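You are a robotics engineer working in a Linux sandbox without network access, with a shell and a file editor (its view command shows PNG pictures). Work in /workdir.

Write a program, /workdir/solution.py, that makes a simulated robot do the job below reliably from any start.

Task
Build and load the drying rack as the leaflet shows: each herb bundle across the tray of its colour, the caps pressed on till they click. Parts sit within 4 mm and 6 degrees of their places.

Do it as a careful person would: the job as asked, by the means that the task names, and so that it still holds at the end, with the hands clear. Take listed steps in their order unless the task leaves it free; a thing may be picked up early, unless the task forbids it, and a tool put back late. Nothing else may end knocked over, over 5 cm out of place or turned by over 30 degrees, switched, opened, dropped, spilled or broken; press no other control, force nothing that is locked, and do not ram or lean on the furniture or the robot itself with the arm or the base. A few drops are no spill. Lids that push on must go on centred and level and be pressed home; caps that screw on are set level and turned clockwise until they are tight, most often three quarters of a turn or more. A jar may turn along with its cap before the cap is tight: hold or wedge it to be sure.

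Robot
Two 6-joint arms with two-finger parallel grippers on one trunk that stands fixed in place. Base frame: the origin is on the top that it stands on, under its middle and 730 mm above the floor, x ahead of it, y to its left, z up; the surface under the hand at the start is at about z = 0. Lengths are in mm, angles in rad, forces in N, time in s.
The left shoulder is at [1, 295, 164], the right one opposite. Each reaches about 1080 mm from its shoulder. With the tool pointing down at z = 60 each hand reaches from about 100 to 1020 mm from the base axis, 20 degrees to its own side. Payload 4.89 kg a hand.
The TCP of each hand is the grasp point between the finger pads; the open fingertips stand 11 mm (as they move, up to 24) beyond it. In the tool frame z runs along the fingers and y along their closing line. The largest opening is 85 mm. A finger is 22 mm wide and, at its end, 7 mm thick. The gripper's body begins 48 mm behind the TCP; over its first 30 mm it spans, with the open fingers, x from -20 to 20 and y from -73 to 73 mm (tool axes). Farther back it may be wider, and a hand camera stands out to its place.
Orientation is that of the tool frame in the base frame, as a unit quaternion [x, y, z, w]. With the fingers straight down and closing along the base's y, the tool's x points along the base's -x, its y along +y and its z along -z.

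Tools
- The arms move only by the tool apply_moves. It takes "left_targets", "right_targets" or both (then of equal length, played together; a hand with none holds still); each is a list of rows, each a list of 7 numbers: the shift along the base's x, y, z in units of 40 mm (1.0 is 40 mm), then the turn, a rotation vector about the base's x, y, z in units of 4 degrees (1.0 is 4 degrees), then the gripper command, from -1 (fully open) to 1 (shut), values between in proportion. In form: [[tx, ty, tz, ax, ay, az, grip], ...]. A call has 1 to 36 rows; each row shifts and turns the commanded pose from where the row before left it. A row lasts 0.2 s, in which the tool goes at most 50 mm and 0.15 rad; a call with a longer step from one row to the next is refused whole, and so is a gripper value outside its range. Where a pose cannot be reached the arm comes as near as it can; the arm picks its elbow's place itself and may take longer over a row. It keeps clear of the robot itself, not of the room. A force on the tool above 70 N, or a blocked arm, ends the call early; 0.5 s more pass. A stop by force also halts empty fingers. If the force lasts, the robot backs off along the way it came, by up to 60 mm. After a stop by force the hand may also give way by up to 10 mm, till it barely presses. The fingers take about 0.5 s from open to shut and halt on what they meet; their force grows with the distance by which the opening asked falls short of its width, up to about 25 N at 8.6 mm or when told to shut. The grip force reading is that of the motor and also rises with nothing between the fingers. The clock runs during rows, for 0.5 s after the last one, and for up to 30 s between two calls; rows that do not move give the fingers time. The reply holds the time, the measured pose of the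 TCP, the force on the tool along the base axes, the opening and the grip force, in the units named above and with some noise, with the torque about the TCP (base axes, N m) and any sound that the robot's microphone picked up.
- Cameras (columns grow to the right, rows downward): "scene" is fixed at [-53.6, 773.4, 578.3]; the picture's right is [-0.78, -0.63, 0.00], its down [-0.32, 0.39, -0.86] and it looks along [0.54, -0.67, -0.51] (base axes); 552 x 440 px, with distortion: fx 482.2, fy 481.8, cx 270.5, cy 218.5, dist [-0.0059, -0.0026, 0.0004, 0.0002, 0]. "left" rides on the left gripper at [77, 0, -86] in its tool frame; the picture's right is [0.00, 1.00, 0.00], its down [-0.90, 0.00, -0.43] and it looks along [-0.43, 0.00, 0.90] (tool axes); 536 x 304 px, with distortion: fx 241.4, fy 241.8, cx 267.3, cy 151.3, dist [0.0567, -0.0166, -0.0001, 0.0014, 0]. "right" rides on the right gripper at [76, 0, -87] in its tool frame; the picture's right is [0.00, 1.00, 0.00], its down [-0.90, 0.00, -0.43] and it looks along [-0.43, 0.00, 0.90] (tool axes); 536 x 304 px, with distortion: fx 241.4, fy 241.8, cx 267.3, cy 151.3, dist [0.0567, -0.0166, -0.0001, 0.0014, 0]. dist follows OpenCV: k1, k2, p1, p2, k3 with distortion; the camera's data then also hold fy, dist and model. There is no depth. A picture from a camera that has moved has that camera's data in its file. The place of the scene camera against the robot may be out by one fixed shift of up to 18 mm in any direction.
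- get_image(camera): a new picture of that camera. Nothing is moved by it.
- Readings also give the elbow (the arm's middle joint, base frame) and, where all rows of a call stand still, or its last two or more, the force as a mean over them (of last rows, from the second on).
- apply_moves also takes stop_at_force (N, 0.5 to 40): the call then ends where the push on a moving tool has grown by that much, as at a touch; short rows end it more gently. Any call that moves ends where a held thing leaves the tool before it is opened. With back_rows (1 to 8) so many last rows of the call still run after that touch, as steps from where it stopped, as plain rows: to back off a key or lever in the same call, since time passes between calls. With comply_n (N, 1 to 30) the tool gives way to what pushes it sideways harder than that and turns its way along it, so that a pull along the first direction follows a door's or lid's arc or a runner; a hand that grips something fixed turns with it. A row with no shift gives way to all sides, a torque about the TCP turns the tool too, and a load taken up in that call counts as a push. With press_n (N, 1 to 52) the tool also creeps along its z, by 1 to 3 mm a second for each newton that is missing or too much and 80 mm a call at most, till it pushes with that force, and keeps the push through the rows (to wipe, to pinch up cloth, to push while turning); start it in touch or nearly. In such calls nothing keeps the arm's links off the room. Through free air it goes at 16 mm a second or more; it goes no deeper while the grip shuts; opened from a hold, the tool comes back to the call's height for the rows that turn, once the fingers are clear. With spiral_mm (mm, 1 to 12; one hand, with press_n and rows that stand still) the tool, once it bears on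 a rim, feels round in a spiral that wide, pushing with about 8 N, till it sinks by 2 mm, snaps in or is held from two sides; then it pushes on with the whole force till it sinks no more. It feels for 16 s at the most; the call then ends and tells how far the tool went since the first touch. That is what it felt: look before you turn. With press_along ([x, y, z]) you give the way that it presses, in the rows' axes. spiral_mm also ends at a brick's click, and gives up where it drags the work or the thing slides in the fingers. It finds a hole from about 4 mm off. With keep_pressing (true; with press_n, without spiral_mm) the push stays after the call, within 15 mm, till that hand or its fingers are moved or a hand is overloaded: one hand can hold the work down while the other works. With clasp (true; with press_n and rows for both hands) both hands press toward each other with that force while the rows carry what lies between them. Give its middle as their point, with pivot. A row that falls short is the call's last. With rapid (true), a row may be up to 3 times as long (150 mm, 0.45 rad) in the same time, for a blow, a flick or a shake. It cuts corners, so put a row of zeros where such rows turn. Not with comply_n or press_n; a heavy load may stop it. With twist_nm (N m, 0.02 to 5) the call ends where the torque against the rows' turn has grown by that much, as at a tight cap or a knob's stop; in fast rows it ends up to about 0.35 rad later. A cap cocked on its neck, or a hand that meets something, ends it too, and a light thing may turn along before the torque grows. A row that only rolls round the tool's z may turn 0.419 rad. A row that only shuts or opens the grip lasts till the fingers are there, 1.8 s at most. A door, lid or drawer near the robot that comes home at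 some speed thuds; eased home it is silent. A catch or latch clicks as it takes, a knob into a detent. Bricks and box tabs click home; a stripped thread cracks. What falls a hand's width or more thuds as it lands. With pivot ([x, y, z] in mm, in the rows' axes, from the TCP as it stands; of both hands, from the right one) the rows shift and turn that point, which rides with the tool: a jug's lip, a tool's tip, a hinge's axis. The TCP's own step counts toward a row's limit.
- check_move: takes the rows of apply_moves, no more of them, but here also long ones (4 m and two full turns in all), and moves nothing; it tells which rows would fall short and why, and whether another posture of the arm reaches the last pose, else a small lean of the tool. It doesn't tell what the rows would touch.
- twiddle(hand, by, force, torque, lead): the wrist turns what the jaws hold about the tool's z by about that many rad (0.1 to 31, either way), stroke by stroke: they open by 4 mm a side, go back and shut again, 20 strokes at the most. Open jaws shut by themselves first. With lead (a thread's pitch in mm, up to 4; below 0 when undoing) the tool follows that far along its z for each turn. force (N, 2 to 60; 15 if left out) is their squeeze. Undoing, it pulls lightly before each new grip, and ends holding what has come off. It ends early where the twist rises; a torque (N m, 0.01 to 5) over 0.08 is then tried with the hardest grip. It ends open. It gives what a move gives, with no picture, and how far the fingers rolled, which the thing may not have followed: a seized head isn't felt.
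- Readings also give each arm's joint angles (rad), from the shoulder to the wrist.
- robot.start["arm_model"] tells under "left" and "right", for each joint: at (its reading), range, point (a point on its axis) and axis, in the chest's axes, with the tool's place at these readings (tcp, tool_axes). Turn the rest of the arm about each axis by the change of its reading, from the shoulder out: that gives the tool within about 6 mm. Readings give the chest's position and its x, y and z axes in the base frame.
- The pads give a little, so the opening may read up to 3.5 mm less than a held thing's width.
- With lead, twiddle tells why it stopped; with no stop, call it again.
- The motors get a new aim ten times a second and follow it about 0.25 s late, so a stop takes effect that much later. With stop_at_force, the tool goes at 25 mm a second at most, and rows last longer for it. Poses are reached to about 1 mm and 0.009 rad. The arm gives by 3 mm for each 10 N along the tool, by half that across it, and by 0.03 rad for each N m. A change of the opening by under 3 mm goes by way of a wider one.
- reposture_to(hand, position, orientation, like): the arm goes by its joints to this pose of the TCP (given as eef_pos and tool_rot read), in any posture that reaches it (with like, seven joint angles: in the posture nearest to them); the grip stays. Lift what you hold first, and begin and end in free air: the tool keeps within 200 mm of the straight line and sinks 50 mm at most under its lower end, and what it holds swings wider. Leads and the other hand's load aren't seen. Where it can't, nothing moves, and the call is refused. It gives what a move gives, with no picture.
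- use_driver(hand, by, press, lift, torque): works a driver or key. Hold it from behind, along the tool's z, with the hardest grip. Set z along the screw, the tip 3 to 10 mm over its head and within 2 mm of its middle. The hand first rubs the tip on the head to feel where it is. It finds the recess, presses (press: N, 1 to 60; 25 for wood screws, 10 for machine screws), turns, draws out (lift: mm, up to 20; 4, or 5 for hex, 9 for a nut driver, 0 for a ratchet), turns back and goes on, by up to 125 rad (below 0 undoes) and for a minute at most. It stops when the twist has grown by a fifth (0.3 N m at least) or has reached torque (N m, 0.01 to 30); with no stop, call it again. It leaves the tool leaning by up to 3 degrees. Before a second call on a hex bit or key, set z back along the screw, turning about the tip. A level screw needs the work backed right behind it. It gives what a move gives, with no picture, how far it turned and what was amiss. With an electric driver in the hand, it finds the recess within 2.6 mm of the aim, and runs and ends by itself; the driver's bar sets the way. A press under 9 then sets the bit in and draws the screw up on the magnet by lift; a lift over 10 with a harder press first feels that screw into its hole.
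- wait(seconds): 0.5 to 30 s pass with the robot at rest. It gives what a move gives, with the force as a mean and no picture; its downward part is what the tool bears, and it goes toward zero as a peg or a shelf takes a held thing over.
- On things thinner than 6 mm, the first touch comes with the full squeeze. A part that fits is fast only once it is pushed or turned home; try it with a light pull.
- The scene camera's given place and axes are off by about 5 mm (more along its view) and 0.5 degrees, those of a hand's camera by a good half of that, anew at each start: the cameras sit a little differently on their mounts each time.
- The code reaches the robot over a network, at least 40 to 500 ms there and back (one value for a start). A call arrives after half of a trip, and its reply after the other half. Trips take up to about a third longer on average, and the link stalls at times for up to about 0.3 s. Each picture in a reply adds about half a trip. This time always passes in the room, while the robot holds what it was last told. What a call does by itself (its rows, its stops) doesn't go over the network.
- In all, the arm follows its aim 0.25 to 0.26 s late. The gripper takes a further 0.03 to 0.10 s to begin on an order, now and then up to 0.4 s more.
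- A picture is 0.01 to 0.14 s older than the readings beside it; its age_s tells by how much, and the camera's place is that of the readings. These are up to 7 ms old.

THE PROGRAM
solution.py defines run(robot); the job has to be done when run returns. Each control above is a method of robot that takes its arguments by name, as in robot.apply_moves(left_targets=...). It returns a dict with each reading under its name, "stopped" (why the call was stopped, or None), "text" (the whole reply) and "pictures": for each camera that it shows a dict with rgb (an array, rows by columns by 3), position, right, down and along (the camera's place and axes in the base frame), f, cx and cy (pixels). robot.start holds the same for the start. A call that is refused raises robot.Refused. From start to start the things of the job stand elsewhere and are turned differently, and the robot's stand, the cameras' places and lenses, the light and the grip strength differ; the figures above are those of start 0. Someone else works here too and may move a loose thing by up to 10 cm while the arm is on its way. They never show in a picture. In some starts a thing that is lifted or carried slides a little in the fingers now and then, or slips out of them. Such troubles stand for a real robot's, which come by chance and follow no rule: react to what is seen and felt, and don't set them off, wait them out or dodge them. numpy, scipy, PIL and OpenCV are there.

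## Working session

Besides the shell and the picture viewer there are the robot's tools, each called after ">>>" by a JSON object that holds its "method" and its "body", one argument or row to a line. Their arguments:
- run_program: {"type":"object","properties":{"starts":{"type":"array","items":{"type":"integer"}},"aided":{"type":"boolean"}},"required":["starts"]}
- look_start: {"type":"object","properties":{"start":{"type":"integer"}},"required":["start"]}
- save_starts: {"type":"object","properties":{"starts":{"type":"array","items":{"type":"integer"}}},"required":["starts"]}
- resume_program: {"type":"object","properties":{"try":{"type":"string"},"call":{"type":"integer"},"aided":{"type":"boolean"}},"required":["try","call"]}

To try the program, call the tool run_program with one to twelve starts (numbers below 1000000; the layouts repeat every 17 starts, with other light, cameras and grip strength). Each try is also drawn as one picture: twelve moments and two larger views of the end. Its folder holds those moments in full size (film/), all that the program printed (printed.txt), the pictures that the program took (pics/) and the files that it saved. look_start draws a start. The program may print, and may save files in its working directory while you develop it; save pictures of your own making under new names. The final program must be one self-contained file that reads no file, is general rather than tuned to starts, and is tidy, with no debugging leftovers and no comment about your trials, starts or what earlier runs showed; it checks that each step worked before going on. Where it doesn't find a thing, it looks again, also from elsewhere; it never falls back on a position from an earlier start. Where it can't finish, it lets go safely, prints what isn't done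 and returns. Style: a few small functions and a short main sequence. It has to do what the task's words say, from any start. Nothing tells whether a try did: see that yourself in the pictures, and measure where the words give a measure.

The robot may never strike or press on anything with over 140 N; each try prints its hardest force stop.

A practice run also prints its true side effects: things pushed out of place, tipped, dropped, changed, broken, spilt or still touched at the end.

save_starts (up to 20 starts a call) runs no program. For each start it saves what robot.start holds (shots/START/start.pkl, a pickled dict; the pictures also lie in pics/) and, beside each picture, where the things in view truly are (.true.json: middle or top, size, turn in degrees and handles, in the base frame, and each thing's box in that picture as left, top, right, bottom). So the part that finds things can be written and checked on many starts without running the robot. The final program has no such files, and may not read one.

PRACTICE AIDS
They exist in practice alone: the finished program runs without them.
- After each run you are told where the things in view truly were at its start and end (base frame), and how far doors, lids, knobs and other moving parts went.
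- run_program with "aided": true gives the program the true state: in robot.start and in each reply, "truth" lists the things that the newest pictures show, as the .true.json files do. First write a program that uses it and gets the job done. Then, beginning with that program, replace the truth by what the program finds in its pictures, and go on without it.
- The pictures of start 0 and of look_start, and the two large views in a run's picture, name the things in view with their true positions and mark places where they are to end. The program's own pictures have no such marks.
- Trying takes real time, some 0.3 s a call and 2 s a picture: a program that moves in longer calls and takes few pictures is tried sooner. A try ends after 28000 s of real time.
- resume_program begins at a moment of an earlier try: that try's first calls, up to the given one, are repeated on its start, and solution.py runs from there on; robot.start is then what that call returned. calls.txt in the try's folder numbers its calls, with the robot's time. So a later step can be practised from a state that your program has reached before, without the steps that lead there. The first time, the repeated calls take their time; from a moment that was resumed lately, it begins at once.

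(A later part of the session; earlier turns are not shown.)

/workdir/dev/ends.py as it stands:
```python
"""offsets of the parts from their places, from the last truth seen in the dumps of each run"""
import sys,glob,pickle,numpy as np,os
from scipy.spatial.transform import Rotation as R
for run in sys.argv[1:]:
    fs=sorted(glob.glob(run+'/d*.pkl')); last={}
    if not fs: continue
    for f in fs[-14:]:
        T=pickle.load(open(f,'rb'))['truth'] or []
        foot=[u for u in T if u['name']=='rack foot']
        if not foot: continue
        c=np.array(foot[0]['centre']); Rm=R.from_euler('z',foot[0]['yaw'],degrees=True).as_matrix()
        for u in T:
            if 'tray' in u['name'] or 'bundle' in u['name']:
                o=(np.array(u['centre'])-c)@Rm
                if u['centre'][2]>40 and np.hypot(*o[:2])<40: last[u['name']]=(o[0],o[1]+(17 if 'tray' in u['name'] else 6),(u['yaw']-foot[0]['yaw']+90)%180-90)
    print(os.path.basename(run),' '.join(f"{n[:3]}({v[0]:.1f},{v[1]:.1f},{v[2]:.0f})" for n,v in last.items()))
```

>>> {"method": "run_program", "body": {
  "starts": [3,5,7,9,6,12,14,16],
  "aided": true
}}

```text
start 3: the program ran to its end; ended at 1062 s after 667 calls; force stops 0; side effects: none; picture: runs/019_start3/film.png
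truly, at the start (base frame, mm): rack foot middle [305.0, 4.0, 16.0], turned 1.0 degrees; ladder side middle [438.0, 237.0, 121.0], turned -90.0 degrees; top rail middle [523.0, 410.0, 6.0], turned -87.0 degrees; ladder side middle [438.0, 173.0, 121.0], turned -90.0 degrees; top rail middle [418.0, 484.0, 6.0], turned -75.0 degrees; mint bundle middle [629.0, -312.0, 9.0], turned -40.0 degrees; yellow drying tray middle [280.0, 414.0, 12.0], turned -90.0 degrees; chamomile bundle middle [478.0, -264.0, 9.0], turned 25.0 degrees; red drying tray middle [256.0, -404.0, 12.0], turned 69.0 degrees; rose bundle middle [470.0, 23.0, 9.0], turned -103.0 degrees; purple drying tray middle [108.0, 167.0, 12.0], turned -105.0 degrees; lavender bundle middle [443.0, -416.0, 9.0], turned 103.0 degrees; drying sign middle [438.0, 303.0, 54.0], turned 0.0 degrees; dowel cap middle [502.0, -85.0, 9.0], turned -156.0 degrees; dowel cap middle [581.0, -389.0, 9.0], turned -115.0 degrees; rack leaflet middle [632.0, 5.0, 133.0], turned -90.0 degrees
truly, at the end (base frame, mm): rack foot middle [305.0, 4.0, 16.0], turned 1.0 degrees; ladder side middle [376.0, 5.0, 121.0], turned -179.0 degrees; top rail middle [306.0, -29.0, 219.0], turned 1.0 degrees; ladder side middle [234.0, 3.0, 121.0], turned -179.0 degrees; top rail middle [304.0, 39.0, 219.0], turned 1.0 degrees; green drying tray middle [305.0, -14.0, 58.0], turned 1.0 degrees; mint bundle middle [304.0, -2.0, 59.0], turned 1.0 degrees; yellow drying tray middle [306.0, -14.0, 100.0], turned 1.0 degrees; chamomile bundle middle [305.0, -3.0, 101.0], turned 2.0 degrees; red drying tray middle [303.0, -14.0, 142.0], turned 1.0 degrees; rose bundle middle [304.0, -2.0, 143.0], turned -179.0 degrees; purple drying tray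 middle [304.0, -11.0, 184.0], turned 1.0 degrees; lavender bundle middle [303.0, 0.0, 185.0], turned -179.0 degrees; drying sign middle [305.0, 40.0, 246.0], turned 1.0 degrees; dowel cap middle [377.0, -29.0, 234.0], turned -169.0 degrees; dowel cap middle [233.0, 37.0, 234.0], turned -128.0 degrees
The rack is built and loaded.

start 5: the program ran to its end; ended at 1288 s after 672 calls; force stops 0; side effects: none; picture: runs/019_start5/film.png
truly, at the start (base frame, mm): rack foot middle [432.0, -99.0, 16.0], turned -96.0 degrees; ladder side middle [438.0, 137.0, 121.0], turned -90.0 degrees; top rail middle [583.0, 249.0, 6.0], turned 130.0 degrees; ladder side middle [438.0, 73.0, 121.0], turned -90.0 degrees; top rail middle [400.0, 382.0, 6.0], turned 97.0 degrees; green drying tray middle [248.0, -292.0, 12.0], turned -76.0 degrees; yellow drying tray middle [279.0, 232.0, 12.0], turned 10.0 degrees; chamomile bundle middle [469.0, -271.0, 9.0], turned 8.0 degrees; red drying tray middle [242.0, -497.0, 12.0], turned 161.0 degrees; rose bundle middle [368.0, -290.0, 9.0], turned -86.0 degrees; lavender bundle middle [512.0, -425.0, 9.0], turned -157.0 degrees; drying sign middle [438.0, 203.0, 54.0], turned 0.0 degrees; dowel cap middle [626.0, -499.0, 9.0], turned -80.0 degrees; dowel cap middle [686.0, -345.0, 9.0], turned -48.0 degrees; dowel cap middle [565.0, -362.0, 9.0], turned 103.0 degrees; rack leaflet middle [632.0, -95.0, 133.0], turned -90.0 degrees
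truly, at the end (base frame, mm): rack foot middle [436.0, -99.0, 16.0], turned -96.0 degrees; ladder side middle [430.0, -170.0, 121.0], turned -96.0 degrees; top rail middle [402.0, -96.0, 219.0], turned 84.0 degrees; ladder side middle [444.0, -29.0, 121.0], turned -96.0 degrees; top rail middle [470.0, -103.0, 219.0], turned 84.0 degrees; green drying tray middle [419.0, -96.0, 58.0], turned -96.0 degrees; mint bundle middle [429.0, -97.0, 59.0], turned -96.0 degrees; yellow drying tray middle [419.0, -97.0, 100.0], turned -96.0 degrees; chamomile bundle middle [432.0, -98.0, 101.0], turned 84.0 degrees; red drying tray middle [420.0, -97.0, 142.0], turned -96.0 degrees; rose bundle middle [429.0, -98.0, 143.0], turned -96.0 degrees; purple drying tray middle [419.0, -96.0, 184.0], turned -95.0 degrees; lavender bundle middle [431.0, -97.0, 185.0], turned 84.0 degrees; drying sign middle [470.0, -102.0, 246.0], turned -96.0 degrees; dowel cap middle [396.0, -166.0, 234.0], turned -81.0 degrees; dowel cap middle [463.0, -173.0, 234.0], turned -32.0 degrees
Trying again: the green tray slipped out of the fingers
The rack is built and loaded.

start 7: the program ran to its end; ended at 1625 s after 1065 calls; force stops 0; side effects: none; picture: runs/019_start7/film.png
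truly, at the start (base frame, mm): rack foot middle [415.0, 36.0, 16.0], turned -96.0 degrees; ladder side middle [438.0, 237.0, 121.0], turned -90.0 degrees; top rail middle [379.0, 385.0, 6.0], turned -93.0 degrees; ladder side middle [438.0, 173.0, 121.0], turned -90.0 degrees; top rail middle [596.0, 438.0, 6.0], turned -84.0 degrees; green drying tray middle [227.0, -256.0, 12.0], turned 159.0 degrees; mint bundle middle [373.0, -413.0, 9.0], turned 91.0 degrees; yellow drying tray middle [280.0, 380.0, 12.0], turned -98.0 degrees; chamomile bundle middle [243.0, 70.0, 9.0], turned -180.0 degrees; rose bundle middle [406.0, -171.0, 9.0], turned -13.0 degrees; purple drying tray middle [201.0, 197.0, 12.0], turned -14.0 degrees; lavender bundle middle [479.0, -372.0, 9.0], turned 92.0 degrees; drying sign middle [438.0, 303.0, 54.0], turned 0.0 degrees; dowel cap middle [268.0, -145.0, 9.0], turned -96.0 degrees; dowel cap middle [237.0, -4.0, 9.0], turned -47.0 degrees; dowel cap middle [568.0, -309.0, 9.0], turned -56.0 degrees
truly, at the end (base frame, mm): rack foot middle [417.0, 35.0, 16.0], turned -96.0 degrees; ladder side middle [410.0, -35.0, 121.0], turned -96.0 degrees; top rail middle [452.0, 31.0, 219.0], turned -96.0 degrees; ladder side middle [425.0, 106.0, 121.0], turned -96.0 degrees; top rail middle [383.0, 39.0, 219.0], turned -96.0 degrees; green drying tray middle [400.0, 36.0, 58.0], turned -96.0 degrees; yellow drying tray middle [400.0, 36.0, 100.0], turned -96.0 degrees; red drying tray middle [400.0, 36.0, 142.0], turned -96.0 degrees; purple drying tray middle [402.0, 37.0, 184.0], turned -96.0 degrees; lavender bundle middle [414.0, 37.0, 185.0], turned -96.0 degrees; drying sign middle [452.0, 32.0, 246.0], turned -96.0 degrees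; dowel cap middle [391.0, 110.0, 234.0], turned 64.0 degrees; dowel cap middle [443.0, -39.0, 234.0], turned -106.0 degrees; dowel cap middle [376.0, -32.0, 234.0], turned -76.0 degrees; dowel cap middle [459.0, 102.0, 234.0], turned -63.0 degrees
Trying again: the ladder side slipped out of the fingers
Trying again: the fingers did not get the cap
Trying again: the mint bundle slipped out of the fingers
Trying again: the mint bundle slipped out of the fingers
The rack is built and loaded.

start 9: the program ran to its end; ended at 2131 s after 1294 calls; force stops 0; side effects: none; picture: runs/019_start9/film.png
truly, at the start (base frame, mm): rack foot middle [409.0, -71.0, 16.0], turned -95.0 degrees; ladder side middle [438.0, 137.0, 121.0], turned -90.0 degrees; top rail middle [340.0, 329.0, 6.0], turned -89.0 degrees; ladder side middle [438.0, 73.0, 121.0], turned -90.0 degrees; top rail middle [494.0, 345.0, 6.0], turned 25.0 degrees; green drying tray middle [201.0, -261.0, 12.0], turned 68.0 degrees; mint bundle middle [416.0, -436.0, 9.0], turned -131.0 degrees; yellow drying tray middle [197.0, 194.0, 12.0], turned 10.0 degrees; chamomile bundle middle [479.0, -322.0, 9.0], turned -58.0 degrees; rose bundle middle [370.0, -322.0, 9.0], turned -129.0 degrees; purple drying tray middle [196.0, -56.0, 12.0], turned 57.0 degrees; lavender bundle middle [581.0, -519.0, 9.0], turned 62.0 degrees; drying sign middle [438.0, 203.0, 54.0], turned 0.0 degrees; dowel cap middle [674.0, -371.0, 9.0], turned 176.0 degrees; dowel cap middle [385.0, -243.0, 9.0], turned -82.0 degrees; dowel cap middle [645.0, -253.0, 9.0], turned 118.0 degrees
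truly, at the end (base frame, mm): rack foot middle [412.0, -71.0, 16.0], turned -95.0 degrees; ladder side middle [407.0, -142.0, 121.0], turned -95.0 degrees; top rail middle [446.0, -74.0, 219.0], turned -95.0 degrees; ladder side middle [418.0, 0.0, 121.0], turned -95.0 degrees; top rail middle [378.0, -68.0, 219.0], turned 85.0 degrees; green drying tray middle [395.0, -68.0, 58.0], turned -95.0 degrees; yellow drying tray middle [395.0, -70.0, 100.0], turned -95.0 degrees; red drying tray middle [397.0, -70.0, 142.0], turned -95.0 degrees; purple drying tray middle [397.0, -71.0, 184.0], turned -95.0 degrees; lavender bundle middle [408.0, -72.0, 185.0], turned 85.0 degrees; drying sign middle [446.0, -75.0, 246.0], turned -95.0 degrees; dowel cap middle [373.0, -139.0, 234.0], turned -161.0 degrees; dowel cap middle [441.0, -144.0, 234.0], turned -79.0 degrees; dowel cap middle [452.0, -3.0, 234.0], turned 116.0 degrees; dowel cap middle [384.0, 2.0, 234.0], turned -39.0 degrees
Trying again: the fingers did not get the cap
Trying again: the cap slipped out of the fingers
Trying again: the cap is out of reach
Trying again: the cap is out of reach
Trying again: the fingers did not get the cap
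Trying again: the cap does not go in
solution.py:1753: UserWarning: Gimbal lock detected. Setting third angle to zero since it is not possible to uniquely determine all angles.
  try: after(r, pre, *a, **k)
The rack is built and loaded.

start 6: the program ran to its end; ended at 1493 s after 876 calls; force stops 0; side effects: none; picture: runs/019_start6/film.png
truly, at the start (base frame, mm): rack foot middle [429.0, -95.0, 16.0], turned 85.0 degrees; ladder side middle [438.0, 137.0, 121.0], turned -90.0 degrees; top rail middle [424.0, 329.0, 6.0], turned -103.0 degrees; ladder side middle [438.0, 73.0, 121.0], turned -90.0 degrees; top rail middle [592.0, 357.0, 6.0], turned 103.0 degrees; green drying tray middle [166.0, -199.0, 12.0], turned 81.0 degrees; mint bundle middle [347.0, -324.0, 9.0], turned 94.0 degrees; yellow drying tray middle [251.0, 374.0, 12.0], turned 52.0 degrees; chamomile bundle middle [425.0, -426.0, 9.0], turned -172.0 degrees; red drying tray middle [204.0, -516.0, 12.0], turned -93.0 degrees; rose bundle middle [181.0, -361.0, 9.0], turned -5.0 degrees; purple drying tray middle [207.0, 49.0, 12.0], turned -139.0 degrees; lavender bundle middle [561.0, -538.0, 9.0], turned 74.0 degrees; drying sign middle [438.0, 203.0, 54.0], turned 0.0 degrees; dowel cap middle [299.0, -209.0, 9.0], turned -121.0 degrees; dowel cap middle [263.0, -367.0, 9.0], turned -7.0 degrees
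truly, at the end (base frame, mm): rack foot middle [405.0, -96.0, 16.0], turned 161.0 degrees; ladder side middle [338.0, -74.0, 121.0], turned -19.0 degrees; top rail middle [394.0, -129.0, 219.0], turned -19.0 degrees; ladder side middle [472.0, -119.0, 121.0], turned -19.0 degrees; top rail middle [416.0, -64.0, 219.0], turned 161.0 degrees; green drying tray middle [411.0, -80.0, 58.0], turned 162.0 degrees; mint bundle middle [408.0, -91.0, 59.0], turned 161.0 degrees; yellow drying tray middle [411.0, -81.0, 100.0], turned 161.0 degrees; chamomile bundle middle [408.0, -90.0, 101.0], turned 161.0 degrees; red drying tray middle [410.0, -81.0, 142.0], turned 161.0 degrees; rose bundle middle [407.0, -91.0, 143.0], turned -19.0 degrees; purple drying tray middle [410.0, -81.0, 184.0], turned 161.0 degrees; lavender bundle middle [407.0, -92.0, 185.0], turned -18.0 degrees; drying sign middle [395.0, -129.0, 246.0], turned 161.0 degrees; dowel cap middle [482.0, -87.0, 234.0], turned -110.0 degrees; dowel cap middle [349.0, -42.0, 234.0], turned -13.0 degrees
Trying again: something is under the rose bundle
Trying again: something is under the rose bundle
The rack is built and loaded.

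start 12: the program ran to its end; ended at 1297 s after 737 calls; force stops 0; side effects: none; picture: runs/019_start12/film.png
truly, at the start (base frame, mm): rack foot middle [401.0, 26.0, 16.0], turned -96.0 degrees; ladder side middle [438.0, 237.0, 121.0], turned -90.0 degrees; top rail middle [576.0, 492.0, 6.0], turned -173.0 degrees; ladder side middle [438.0, 173.0, 121.0], turned -90.0 degrees; top rail middle [599.0, 316.0, 6.0], turned -162.0 degrees; green drying tray middle [199.0, 75.0, 12.0], turned -86.0 degrees; mint bundle middle [281.0, -151.0, 9.0], turned 0.0 degrees; yellow drying tray middle [267.0, 461.0, 12.0], turned 58.0 degrees; chamomile bundle middle [580.0, -269.0, 9.0], turned 106.0 degrees; red drying tray middle [317.0, -408.0, 12.0], turned -37.0 degrees; rose bundle middle [432.0, -242.0, 9.0], turned -116.0 degrees; purple drying tray middle [245.0, 252.0, 12.0], turned -15.0 degrees; lavender bundle middle [526.0, -416.0, 9.0], turned 62.0 degrees; drying sign middle [438.0, 303.0, 54.0], turned 0.0 degrees; dowel cap middle [415.0, -133.0, 9.0], turned -134.0 degrees; dowel cap middle [511.0, -235.0, 9.0], turned 107.0 degrees
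truly, at the end (base frame, mm): rack foot middle [405.0, 25.0, 16.0], turned -96.0 degrees; ladder side middle [397.0, -45.0, 121.0], turned -96.0 degrees; top rail middle [439.0, 21.0, 219.0], turned -96.0 degrees; ladder side middle [413.0, 96.0, 121.0], turned -97.0 degrees; top rail middle [372.0, 29.0, 219.0], turned -96.0 degrees; green drying tray middle [388.0, 27.0, 58.0], turned -96.0 degrees; mint bundle middle [397.0, 26.0, 59.0], turned 84.0 degrees; yellow drying tray middle [386.0, 28.0, 100.0], turned -96.0 degrees; chamomile bundle middle [397.0, 26.0, 101.0], turned -96.0 degrees; red drying tray middle [388.0, 28.0, 142.0], turned -96.0 degrees; rose bundle middle [399.0, 28.0, 143.0], turned -97.0 degrees; purple drying tray middle [389.0, 28.0, 184.0], turned -96.0 degrees; lavender bundle middle [401.0, 26.0, 185.0], turned -97.0 degrees; drying sign middle [439.0, 21.0, 246.0], turned -96.0 degrees; dowel cap middle [363.0, -41.0, 234.0], turned 14.0 degrees; dowel cap middle [447.0, 92.0, 234.0], turned -136.0 degrees
The rack is built and loaded.

start 14: the program ran to its end; ended at 805 s after 493 calls; force stops 0; side effects: none; picture: runs/019_start14/film.png
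truly, at the start (base frame, mm): rack foot middle [406.0, -63.0, 16.0], turned 173.0 degrees; ladder side middle [438.0, 137.0, 121.0], turned -90.0 degrees; top rail middle [559.0, 334.0, 6.0], turned 87.0 degrees; ladder side middle [438.0, 73.0, 121.0], turned -90.0 degrees; top rail middle [327.0, 321.0, 6.0], turned 94.0 degrees; mint bundle middle [592.0, -358.0, 9.0], turned -8.0 degrees; yellow drying tray middle [193.0, 226.0, 12.0], turned 136.0 degrees; chamomile bundle middle [499.0, -316.0, 9.0], turned -87.0 degrees; red drying tray middle [234.0, -516.0, 12.0], turned 127.0 degrees; rose bundle middle [379.0, -223.0, 9.0], turned -112.0 degrees; lavender bundle middle [483.0, -436.0, 9.0], turned 180.0 degrees; drying sign middle [438.0, 203.0, 54.0], turned 0.0 degrees; dowel cap middle [437.0, 35.0, 9.0], turned -103.0 degrees; dowel cap middle [503.0, -503.0, 9.0], turned -159.0 degrees; dowel cap middle [447.0, -200.0, 9.0], turned 148.0 degrees; dowel cap middle [596.0, -479.0, 9.0], turned 148.0 degrees
truly, at the end (base frame, mm): rack foot middle [406.0, -63.0, 16.0], turned 173.0 degrees; ladder side middle [336.0, -54.0, 121.0], turned -7.0 degrees; top rail middle [410.0, -28.0, 219.0], turned 174.0 degrees; ladder side middle [477.0, -71.0, 121.0], turned -7.0 degrees; top rail middle [403.0, -96.0, 219.0], turned 174.0 degrees; green drying tray middle [460.0, -576.0, 12.0], turned 121.0 degrees; mint bundle middle [596.0, -346.0, 9.0], turned -13.0 degrees; yellow drying tray middle [193.0, 226.0, 12.0], turned 136.0 degrees; chamomile bundle middle [499.0, -316.0, 9.0], turned -87.0 degrees; red drying tray middle [234.0, -516.0, 12.0], turned 127.0 degrees; rose bundle middle [379.0, -223.0, 9.0], turned -112.0 degrees; purple drying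 tray middle [199.0, -125.0, 12.0], turned 1.0 degrees; lavender bundle middle [483.0, -436.0, 9.0], turned 180.0 degrees; drying sign middle [438.0, 203.0, 54.0], turned 0.0 degrees; dowel cap middle [339.0, -20.0, 234.0], turned -80.0 degrees; dowel cap middle [481.0, -37.0, 234.0], turned 161.0 degrees
Trying again: the mint bundle slipped out of the fingers
Trying again: the mint bundle is out of reach
Trying again: the mint bundle is out of reach
Trying again: the mint bundle is out of reach
Trying again: the mint bundle is out of reach
Not finished, because the mint bundle is out of reach. Not in place: green tray, yellow tray, red tray, purple tray, mint bundle, chamomile bundle, rose bundle, lavender bundle, sign.

start 16: the program ran to its end; ended at 1319 s after 699 calls; force stops 0; side effects: none; picture: runs/019_start16/film.png
truly, at the start (base frame, mm): rack foot middle [427.0, -24.0, 16.0], turned 91.0 degrees; ladder side middle [438.0, 187.0, 121.0], turned -90.0 degrees; top rail middle [514.0, 349.0, 6.0], turned 150.0 degrees; ladder side middle [438.0, 123.0, 121.0], turned -90.0 degrees; top rail middle [346.0, 373.0, 6.0], turned -48.0 degrees; green drying tray middle [241.0, -221.0, 12.0], turned 26.0 degrees; mint bundle middle [479.0, -368.0, 9.0], turned -89.0 degrees; yellow drying tray middle [280.0, 202.0, 12.0], turned -93.0 degrees; chamomile bundle middle [461.0, -228.0, 9.0], turned 106.0 degrees; red drying tray middle [203.0, -437.0, 12.0], turned 74.0 degrees; rose bundle middle [382.0, -240.0, 9.0], turned -85.0 degrees; purple drying tray middle [208.0, 1.0, 12.0], turned -80.0 degrees; lavender bundle middle [384.0, -456.0, 9.0], turned -72.0 degrees; drying sign middle [438.0, 253.0, 54.0], turned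 0.0 degrees; dowel cap middle [408.0, -376.0, 9.0], turned -91.0 degrees; dowel cap middle [311.0, -444.0, 9.0], turned 73.0 degrees
truly, at the end (base frame, mm): rack foot middle [403.0, -24.0, 16.0], turned 167.0 degrees; ladder side middle [334.0, -9.0, 121.0], turned -13.0 degrees; top rail middle [411.0, 8.0, 219.0], turned 167.0 degrees; ladder side middle [472.0, -40.0, 121.0], turned -13.0 degrees; top rail middle [396.0, -57.0, 219.0], turned -13.0 degrees; green drying tray middle [406.0, -7.0, 58.0], turned 167.0 degrees; mint bundle middle [404.0, -17.0, 59.0], turned -13.0 degrees; yellow drying tray middle [406.0, -8.0, 100.0], turned 167.0 degrees; chamomile bundle middle [403.0, -18.0, 101.0], turned 167.0 degrees; red drying tray middle [406.0, -8.0, 142.0], turned 167.0 degrees; purple drying tray middle [407.0, -8.0, 184.0], turned 167.0 degrees; lavender bundle middle [405.0, -18.0, 185.0], turned -13.0 degrees; drying sign middle [396.0, -57.0, 246.0], turned 167.0 degrees; dowel cap middle [480.0, -7.0, 234.0], turned -109.0 degrees; dowel cap middle [341.0, 24.0, 234.0], turned 79.0 degrees; dowel cap middle [465.0, -74.0, 234.0], turned 32.0 degrees
The rack is built and loaded.
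```

```bash
cd /workdir/runs; python3 ../dev/ends.py 019_*; grep -h "real time" 019_*/log.txt | tr '\n' ' '; grep -H "leant\|HOOKERR\|heard: [^s]" 019_*/log.txt | cut -c1-150 | head -20; n=$(grep -n "STATE.*load_tray_green" 019_start14/log.txt | cut -d: -f1); tail -n +$n 019_start14/log.txt | cut -c1-210 | head -40
```

```text
019_start12 gre(-0.2,-0.1,0) min(-0.2,-2.1,0) yel(-1.0,-2.2,0) cha(-0.2,-2.1,0) red(-1.2,-0.2,0) ros(-2.4,-0.3,-1) pur(-1.3,0.8,0) lav(-0.6,1.9,-1)
019_start14 
019_start16 gre(0.9,-0.2,0) min(0.6,-1.0,0) yel(0.7,0.7,0) cha(1.3,0.2,0) red(0.7,0.7,0) ros(1.3,0.2,1) pur(-0.3,0.5,0) lav(-0.6,-0.3,0)
019_start3 gre(-0.3,-1.0,0) min(-1.1,0.0,0) yel(0.7,-1.0,0) cha(-0.1,-1.0,1) red(-2.3,-1.0,0) ros(-1.1,0.0,0) pur(-1.3,2.0,0) lav(-2.1,2.0,0)
019_start5 gre(-1.2,-0.2,0) min(-1.3,-1.2,0) yel(-0.2,-0.1,0) cha(-0.6,1.9,0) red(-0.3,0.9,0) ros(-0.3,-1.1,0) pur(-1.2,-0.2,1) lav(-1.5,0.8,0)
019_start6 gre(-0.5,-0.1,1) min(-1.2,0.3,0) yel(-1.7,0.5,0) cha(-0.9,-0.6,0) red(0.2,1.2,0) ros(-0.3,0.6,0) pur(0.2,1.2,0) lav(-0.6,1.6,1)
019_start7 gre(0.8,-0.0,0) min(-0.5,0.9,0) yel(0.8,-0.0,0) cha(0.7,-1.0,0) red(0.8,-0.0,0) ros(-0.3,-1.1,0) pur(-0.4,1.9,0) lav(-1.7,2.8,0)
019_start9 gre(-1.5,-0.2,0) min(-1.6,0.8,0) yel(0.5,-0.0,0) cha(0.5,0.0,1) red(0.3,2.0,0) ros(-0.6,1.9,0) pur(1.3,2.1,0) lav(1.3,2.1,0)
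[737 1296s] real time 1786.4649448394775 [493 805s] real time 1123.3003952503204 [699 1318s] real time 1766.004544019699 [667 1062s] real time 1503.8187868595123 [672 1288s] real time 1725.1318051815033 [876 1492s] real time 2074.2687118053436 [1065 1625s] real time 2258.39661359787 [1294 2131s] real time 2992.093014717102 019_start9/log.txt:[259 474s]    reply: heard: thud, thud | stopped in row 15 (right hand): the held thing left the tool; the commanded pose is now th
[258 446s] STATE 258_load_tray_green
[264 460s]   find green tray 1 OK [0.86, 1.0] 0.31 [ 214.8 -275.2    0.     9.2] err [-0.2 -1.2 -0. ] yaw 0.2 tilt 0/0 d018_find
[269 467s]   grasp green tray right [ 61.    6.   29.5 -90.    0.  180. ] w 6.2
[275 482s]   touch 3 True [-111.8  503.5   -0.1  -52.3    0.1    0. ] [-1.2  0.7  0.1] 6.2
[281 494s]   find mint bundle 1 OK [0.92, 1.0] 0.31 [ 593.1 -360.7    0.   172.5] err [ 1.1 -2.7  0. ] yaw 0.5 tilt 0/0 d019_find
[288 503s]   grasp mint bundle right [ -5.9   5.3  34.7  -0.  -15.  167. ] w 28.8
[289 504s]    reply: stopped in row 3 (right hand): the held thing left the tool; the commanded pose is now the measured one
[289 504s] PRINT Trying again: the mint bundle slipped out of the fingers
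[380 629s]   FALLEN mint bundle True [ 596.3 -348.1    0.   -12.1    0.     0. ] err [ 0.3 -2.1  0. ] yaw 0.9 tilt 0/0 agree 0.31 []
[380 629s]   rack 0.65 [-0.7  1.1 -0.3] err [ 0.1 -0.4 -0. ] yaw 0.4 tilt 0/0 d024_rack
[380 629s] PRINT Trying again: the mint bundle is out of reach
[407 669s]   rack 0.64 [-0.   0.1 -0. ] err [ 0.1 -0.5 -0. ] yaw 0.3 tilt 0/0 d025_rack
[407 669s]   find mint bundle 8 OK [0.97, 1.0] 0.3 [ 596.4 -347.5    0.   -12.7]  
[407 669s] PRINT Trying again: the mint bundle is out of reach
[435 711s]   rack 0.64 [ 0.1 -0.2 -0. ] err [ 0.1 -0.3 -0. ] yaw 0.3 tilt 0/0 d026_rack
[435 711s]   find mint bundle 8 OK [0.95, 1.0] 0.3 [ 596.6 -347.1    0.   -12.6]  
[435 711s] PRINT Trying again: the mint bundle is out of reach
[463 753s]   rack 0.64 [-0.1  0.1  0. ] err [ 0.1 -0.4 -0. ] yaw 0.4 tilt 0/0 d027_rack
[463 753s]   find mint bundle 8 OK [0.97, 1.0] 0.29 [ 596.5 -347.2    0.   -12.7]  
[463 753s] PRINT Trying again: the mint bundle is out of reach
[491 795s]   rack 0.65 [ 0.  -0.2 -0. ] err [ 0.1 -0.2 -0. ] yaw 0.3 tilt 0/0 d028_rack
[491 795s]   find mint bundle 8 OK [0.96, 1.0] 0.3 [ 596.6 -346.9    0.   167.3]  
[491 795s] PRINT Not finished, because the mint bundle is out of reach. Not in place: green tray, yellow tray, red tray, purple tray, mint bundle, chamomile bundle, rose bundle, lavender bundle, sign.
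[493 805s] real time 1123.3003952503204
```

```bash
cd /workdir/runs; grep -n -B7 -A9 "slipped" 019_start5/log.txt | cut -c1-200 | head -30; echo; grep -B5 -A7 "slipped" 019_start7/log.txt | cut -c1-200 | head -60; echo; grep -B5 -A1 "under" 019_start6/log.txt | cut -c1-200 | head -20
```

```text
92-[269 538s]   touch 3 False [476.4  58.    4.3 -69.    0.   -0.1] [ 0.6  0.9 -0.4] 31.9
93-[275 546s]   find green tray 1 OK [0.84, 0.95] 0.26 [ 442.1 -566.9    0.  -165.4] err [0.1 1.1 0. ] yaw -0.4 tilt 0/0 d020_find
94-[275 546s]   find mint bundle 1 OK [0.93, 1.0] 0.26 [ 442.  -576.6    4.  -163.5] err [-2.   1.4  0. ] yaw 1.5 tilt 0/0 d021_find
95-[279 558s]   rack 0.64 [ 0.4  0.7 -0.3] err [0.2 0.9 0. ] yaw 0.1 tilt 0/0 d022_rack
96-[282 565s]   find green tray 1 OK [0.85, 0.93] 0.36 [ 442.3 -567.3   -0.  -165.2] err [0.3 0.7 0. ] yaw -0.2 tilt 0/0 d023_find
97-[289 576s]   grasp green tray right [  -0.   -57.3   26.5  -90.    18.  -180. ] w 16.0
98-[290 578s]    reply: stopped in row 7 (right hand): the held thing left the tool; the commanded pose is now the measured one
99:[290 578s] PRINT Trying again: the green tray slipped out of the fingers
100-[363 698s]   FALLEN green tray True [ 441.2 -562.7    0.  -164.6    0.     0. ] err [0.2 1.3 0. ] yaw 0.4 tilt 0/0 agree 0.25 []
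101-[363 698s]   rack 0.65 [-0.  -0.9  0.4] err [-0.6  1.1  0. ] yaw 0.5 tilt 0/0 d028_rack
102-[363 698s]   find mint bundle 8 OK [0.96, 1.0] 0.32 [ 441.5 -575.6    4.  -164. ] err [-2.5  1.4 -0. ] yaw 1.0 tilt 0/0 
103-[366 706s]   find mint bundle 1 OK [0.95, 0.92] 0.32 [ 441.9 -575.1    4.  -163.6] err [-2.1  1.9  0. ] yaw 1.4 tilt 0/0 d029_find
104-[371 715s]   grasp mint bundle right [  0.    0.   26.5 180.    0.  180. ] w 32.2
105-[375 719s]   find green tray 1 OK [0.58, 0.75] 0.23 [ 441.  -563.3    0.  -164.7] err [-0.   0.7  0. ] yaw 0.3 tilt 0/0 d030_find
106-[377 724s]   touch 3 True [472.9  56.2   4.3 -69.5   0.1  -0.1] [ 0.1 -0.4  1. ] 32.2
107-[381 729s]   touch 9 False [477.4  45.2   6.1 -69.5   0.1  -0.1] [0.1 0.1 0. ] 32.2
108-[383 732s]   touch 3 True [474.4  52.8   4.3 -68.9   0.1  -0.1] [ 0.3  1.4 -0.1] 32.2

[82 163s]   touch 6 True [-70.6   0.2   5.8 180.   -0.   -0. ] [-0.4 -0.1  0.7] 9.6
[84 166s] STATE 84_mount_ladderside
[88 174s]   find ladder side 1 OK  0.65 [438.  236.8   6.   90. ] err [-0.  -0.2 -0.5] yaw -0.0 tilt 0/0 d003_find
[99 187s]   grasp ladder side left [   0.     0.   206.5   90.     0.  -180. ] w 9.6
[100 189s]    reply: stopped in row 6 (left hand): the held thing left the tool; the commanded pose is now the measured one
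[100 189s] PRINT Trying again: the ladder side slipped out of the fingers
[189 300s]   FALLEN ladder side True [437.3 237.1   5.4 -90.1   0.   -0. ] err [-0.7  0.1 -1.1] yaw -0.1 tilt 0/0 agree 0.64 []
[189 300s]   rack 0.69 [ 0.9  0.6 -0.2] err [-0.2 -0.9 -0. ] yaw -0.4 tilt 0/0 d008_rack
[192 310s]   find ladder side 1 OK  0.65 [437.8 237.    5.4 -90. ] err [-0.2 -0.  -1.1] yaw -0.0 tilt 0/0 d009_find
[202 322s]   grasp ladder side left [  0.    0.  206.5 -90.    0.  180. ] w 9.4
[210 334s]   rack 0.6 [-0.1 -0.8  0.2] err [-1.  -0.7 -0. ] yaw -0.2 tilt 0/0 
[210 334s]   load 0.73 [-0.1  0.4 -1.  -0.  -0.  -0. ] err [ 0.3  0.1 -1.7] yaw 0.3 tilt 0/0 w 9.4 d010_load
[212 338s]   touch 3 True [71.2  0.5  4.5  0.1  0.2  0.1] [0.4 0.  0.8] 9.4
--
[409 650s]   touch 6 True [  71.2  -34.4  225.3 -150.3    0.1    0.1] [ 0.3  0.1 -1.1] 17.9
[411 652s] STATE 411_load_tray_green
[416 664s]   find mint bundle 1 OK [0.95, 1.0] 0.72 [ 375.1 -412.3    0.   -88.4] err [2.1 0.7 0. ] yaw 0.6 tilt 0/0 d025_find
[426 676s]   grasp mint bundle right [ -6.1   0.   28.5  -0.  -15.  180. ] w 32.0
[429 682s]    reply: stopped in row 17 (right hand): the held thing left the tool; the commanded pose is now the measured one
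[429 682s] PRINT Trying again: the mint bundle slipped out of the fingers
[517 795s]   FALLEN mint bundle True [ 301.8 -319.2    0.  -135.1    0.     0. ] err [ 1.8 -0.2  0. ] yaw 0.9 tilt 0/0 agree 0.72 []
[517 795s]   rack 0.71 [-1.1 -0.8 -0.1] err [-0.5 -0.8 -0. ] yaw -0.5 tilt 0/0 d030_rack
[520 802s]   find mint bundle 1 OK [0.92, 1.0] 0.22 [ 302.4 -318.9    0.  -135.3] err [ 2.4  0.1 -0. ] yaw 0.7 tilt 0/0 d031_find
[528 812s]   grasp mint bundle right [  -5.9    5.3   34.7 -180.    15.  -167. ] w 29.4
[529 814s]    reply: stopped in row 6 (right hand): the held thing left the tool; the commanded pose is now the measured one
[529 814s] PRINT Trying again: the mint bundle slipped out of the fingers
[618 931s]   FALLEN mint bundle True [ 303.3 -320.9    0.    47.4    0.     0. ] err [1.3 0.1 0. ] yaw 0.4 tilt 0/0 agree 0.22 []
[618 931s]   rack 0.7 [0.1 0.1 0.1] err [-0.5 -1.  -0. ] yaw -0.4 tilt 0/0 d036_rack
[621 937s]   find mint bundle 1 OK [0.9, 1.0] 0.22 [ 304.2 -321.     0.    47.3] err [ 2.2 -0.   0. ] yaw 0.3 tilt 0/0 d037_find
[630 948s]   grasp mint bundle right [   5.9   -5.3   34.7    0.    15.  -167. ] w 30.1
[639 968s]   touch 3 True [  98.3 -237.5    1.8  103.    -0.1    0. ] [-0.4 -0.4  0.7] 29.6
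[645 974s]   find mint bundle 1 OK [0.92, 1.0] 0.22 [167.9 -35.5   0.    7.1] err [ 2.9 -0.5  0. ] yaw 1.1 tilt 0/0 d038_find
[653 984s]   grasp mint bundle right [  6.1  -0.   28.5  -0.   15.  180. ] w 32.0

[502 875s]   grasp red tray right [ 61.   12.1  31.5 -90.  -15.  180. ] w 5.9
[510 889s]   touch 3 True [-143.   277.6    0.3    8.1   -0.1   -0. ] [-0.1  0.  -0.8] 5.9
[516 899s]   find rose bundle 1 OK [0.47, 0.81] 0.47 [ 185.2 -362.2    0.  -179.5] err [ 4.2 -1.2  0. ] yaw 5.5 tilt 0/0 d038_find
[525 911s]   grasp rose bundle right [-11.    0.   28.9 180.   28.  180. ] w 32.5
[533 931s]   touch 3 True [-89.8 168.4  28.9 -20.    0.1   0. ] [ 0.4  0.  -0.2] 31.9
[533 931s] PRINT Trying again: something is under the rose bundle
[534 933s]   touch 8 False [-89.  167.4  58.6 -20.    0.1   0. ] [ 0.5 -0.4 -0.7] 31.9
[544 967s]   touch 3 True [122.3 322.3   9.8  19.5  -0.4  -0. ] [ 0.   0.9 -1.4] 31.9
[575 1015s]   rack 0.62 [ 0.6 -1.3  0.3] err [-0.5  0.9  0. ] yaw 0.4 tilt 0/0 d039_rack
[580 1029s]   find rose bundle 1 OK [0.57, 0.96] 0.31 [ 184.2 -363.1    0.  -177.1] err [ 1.2 -0.1  0. ] yaw 2.9 tilt 0/0 d040_find
[590 1042s]   grasp rose bundle right [-16.6   0.   27.4  -0.  -45.  180. ] w 32.1
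[598 1053s]   touch 3 True [-162.5  393.9   29.4   31.9    0.1   -0. ] [ 0.5  0.6 -0.4] 32.1
[598 1053s] PRINT Trying again: something is under the rose bundle
[599 1056s]   touch 8 False [-161.8  394.1   58.8   31.9    0.1   -0. ] [ 1.  -0.2 -0.9] 32.1
```

```bash
cd /workdir/dev; ls; wc -l p*.py; cat build.sh; cat plan.sh
```

```text
bak1
base0.py
build.sh
cases.py
det.sh
drawdet.py
dumps.py
ends.py
exp1.py
exp2.py
exp3.py
exp4.py
exp5.py
hook.py
hook2.py
hook3.py
lay.py
meas.py
mkres.sh
off.py
offplan.py
p1_geom.py
p2_parts.py
p3_vision.py
p4_body.py
p5_move.py
p6_scene.py
p7_hand.py
p8_job.py
plan.sh
replan.py
t_bal.py
t_bun.py
t_bun2.py
t_bun3.py
t_bun4.py
t_bun5.py
t_cloud.py
t_detect.py
t_fall.py
t_fall2.py
t_fit.py
t_intray.py
t_pal.py
  132 p1_geom.py
  225 p2_parts.py
  327 p3_vision.py
   49 p4_body.py
  163 p5_move.py
  269 p6_scene.py
  213 p7_hand.py
  304 p8_job.py
 1682 total
#!/bin/bash
cd /workdir/dev
cat p[1-9]_*.py "$@" > ../solution.py
python3 -m py_compile ../solution.py && wc -l ../solution.py
./build.sh hook.py hook2.py; (timeout 550 python3 offplan.py 0 1 2 3 4 5 6 7 8 > /tmp/o1 2>&1 & timeout 550 python3 offplan.py 9 10 11 12 13 14 15 16 > /tmp/o2 2>&1; wait); cat /tmp/o1 /tmp/o2
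```

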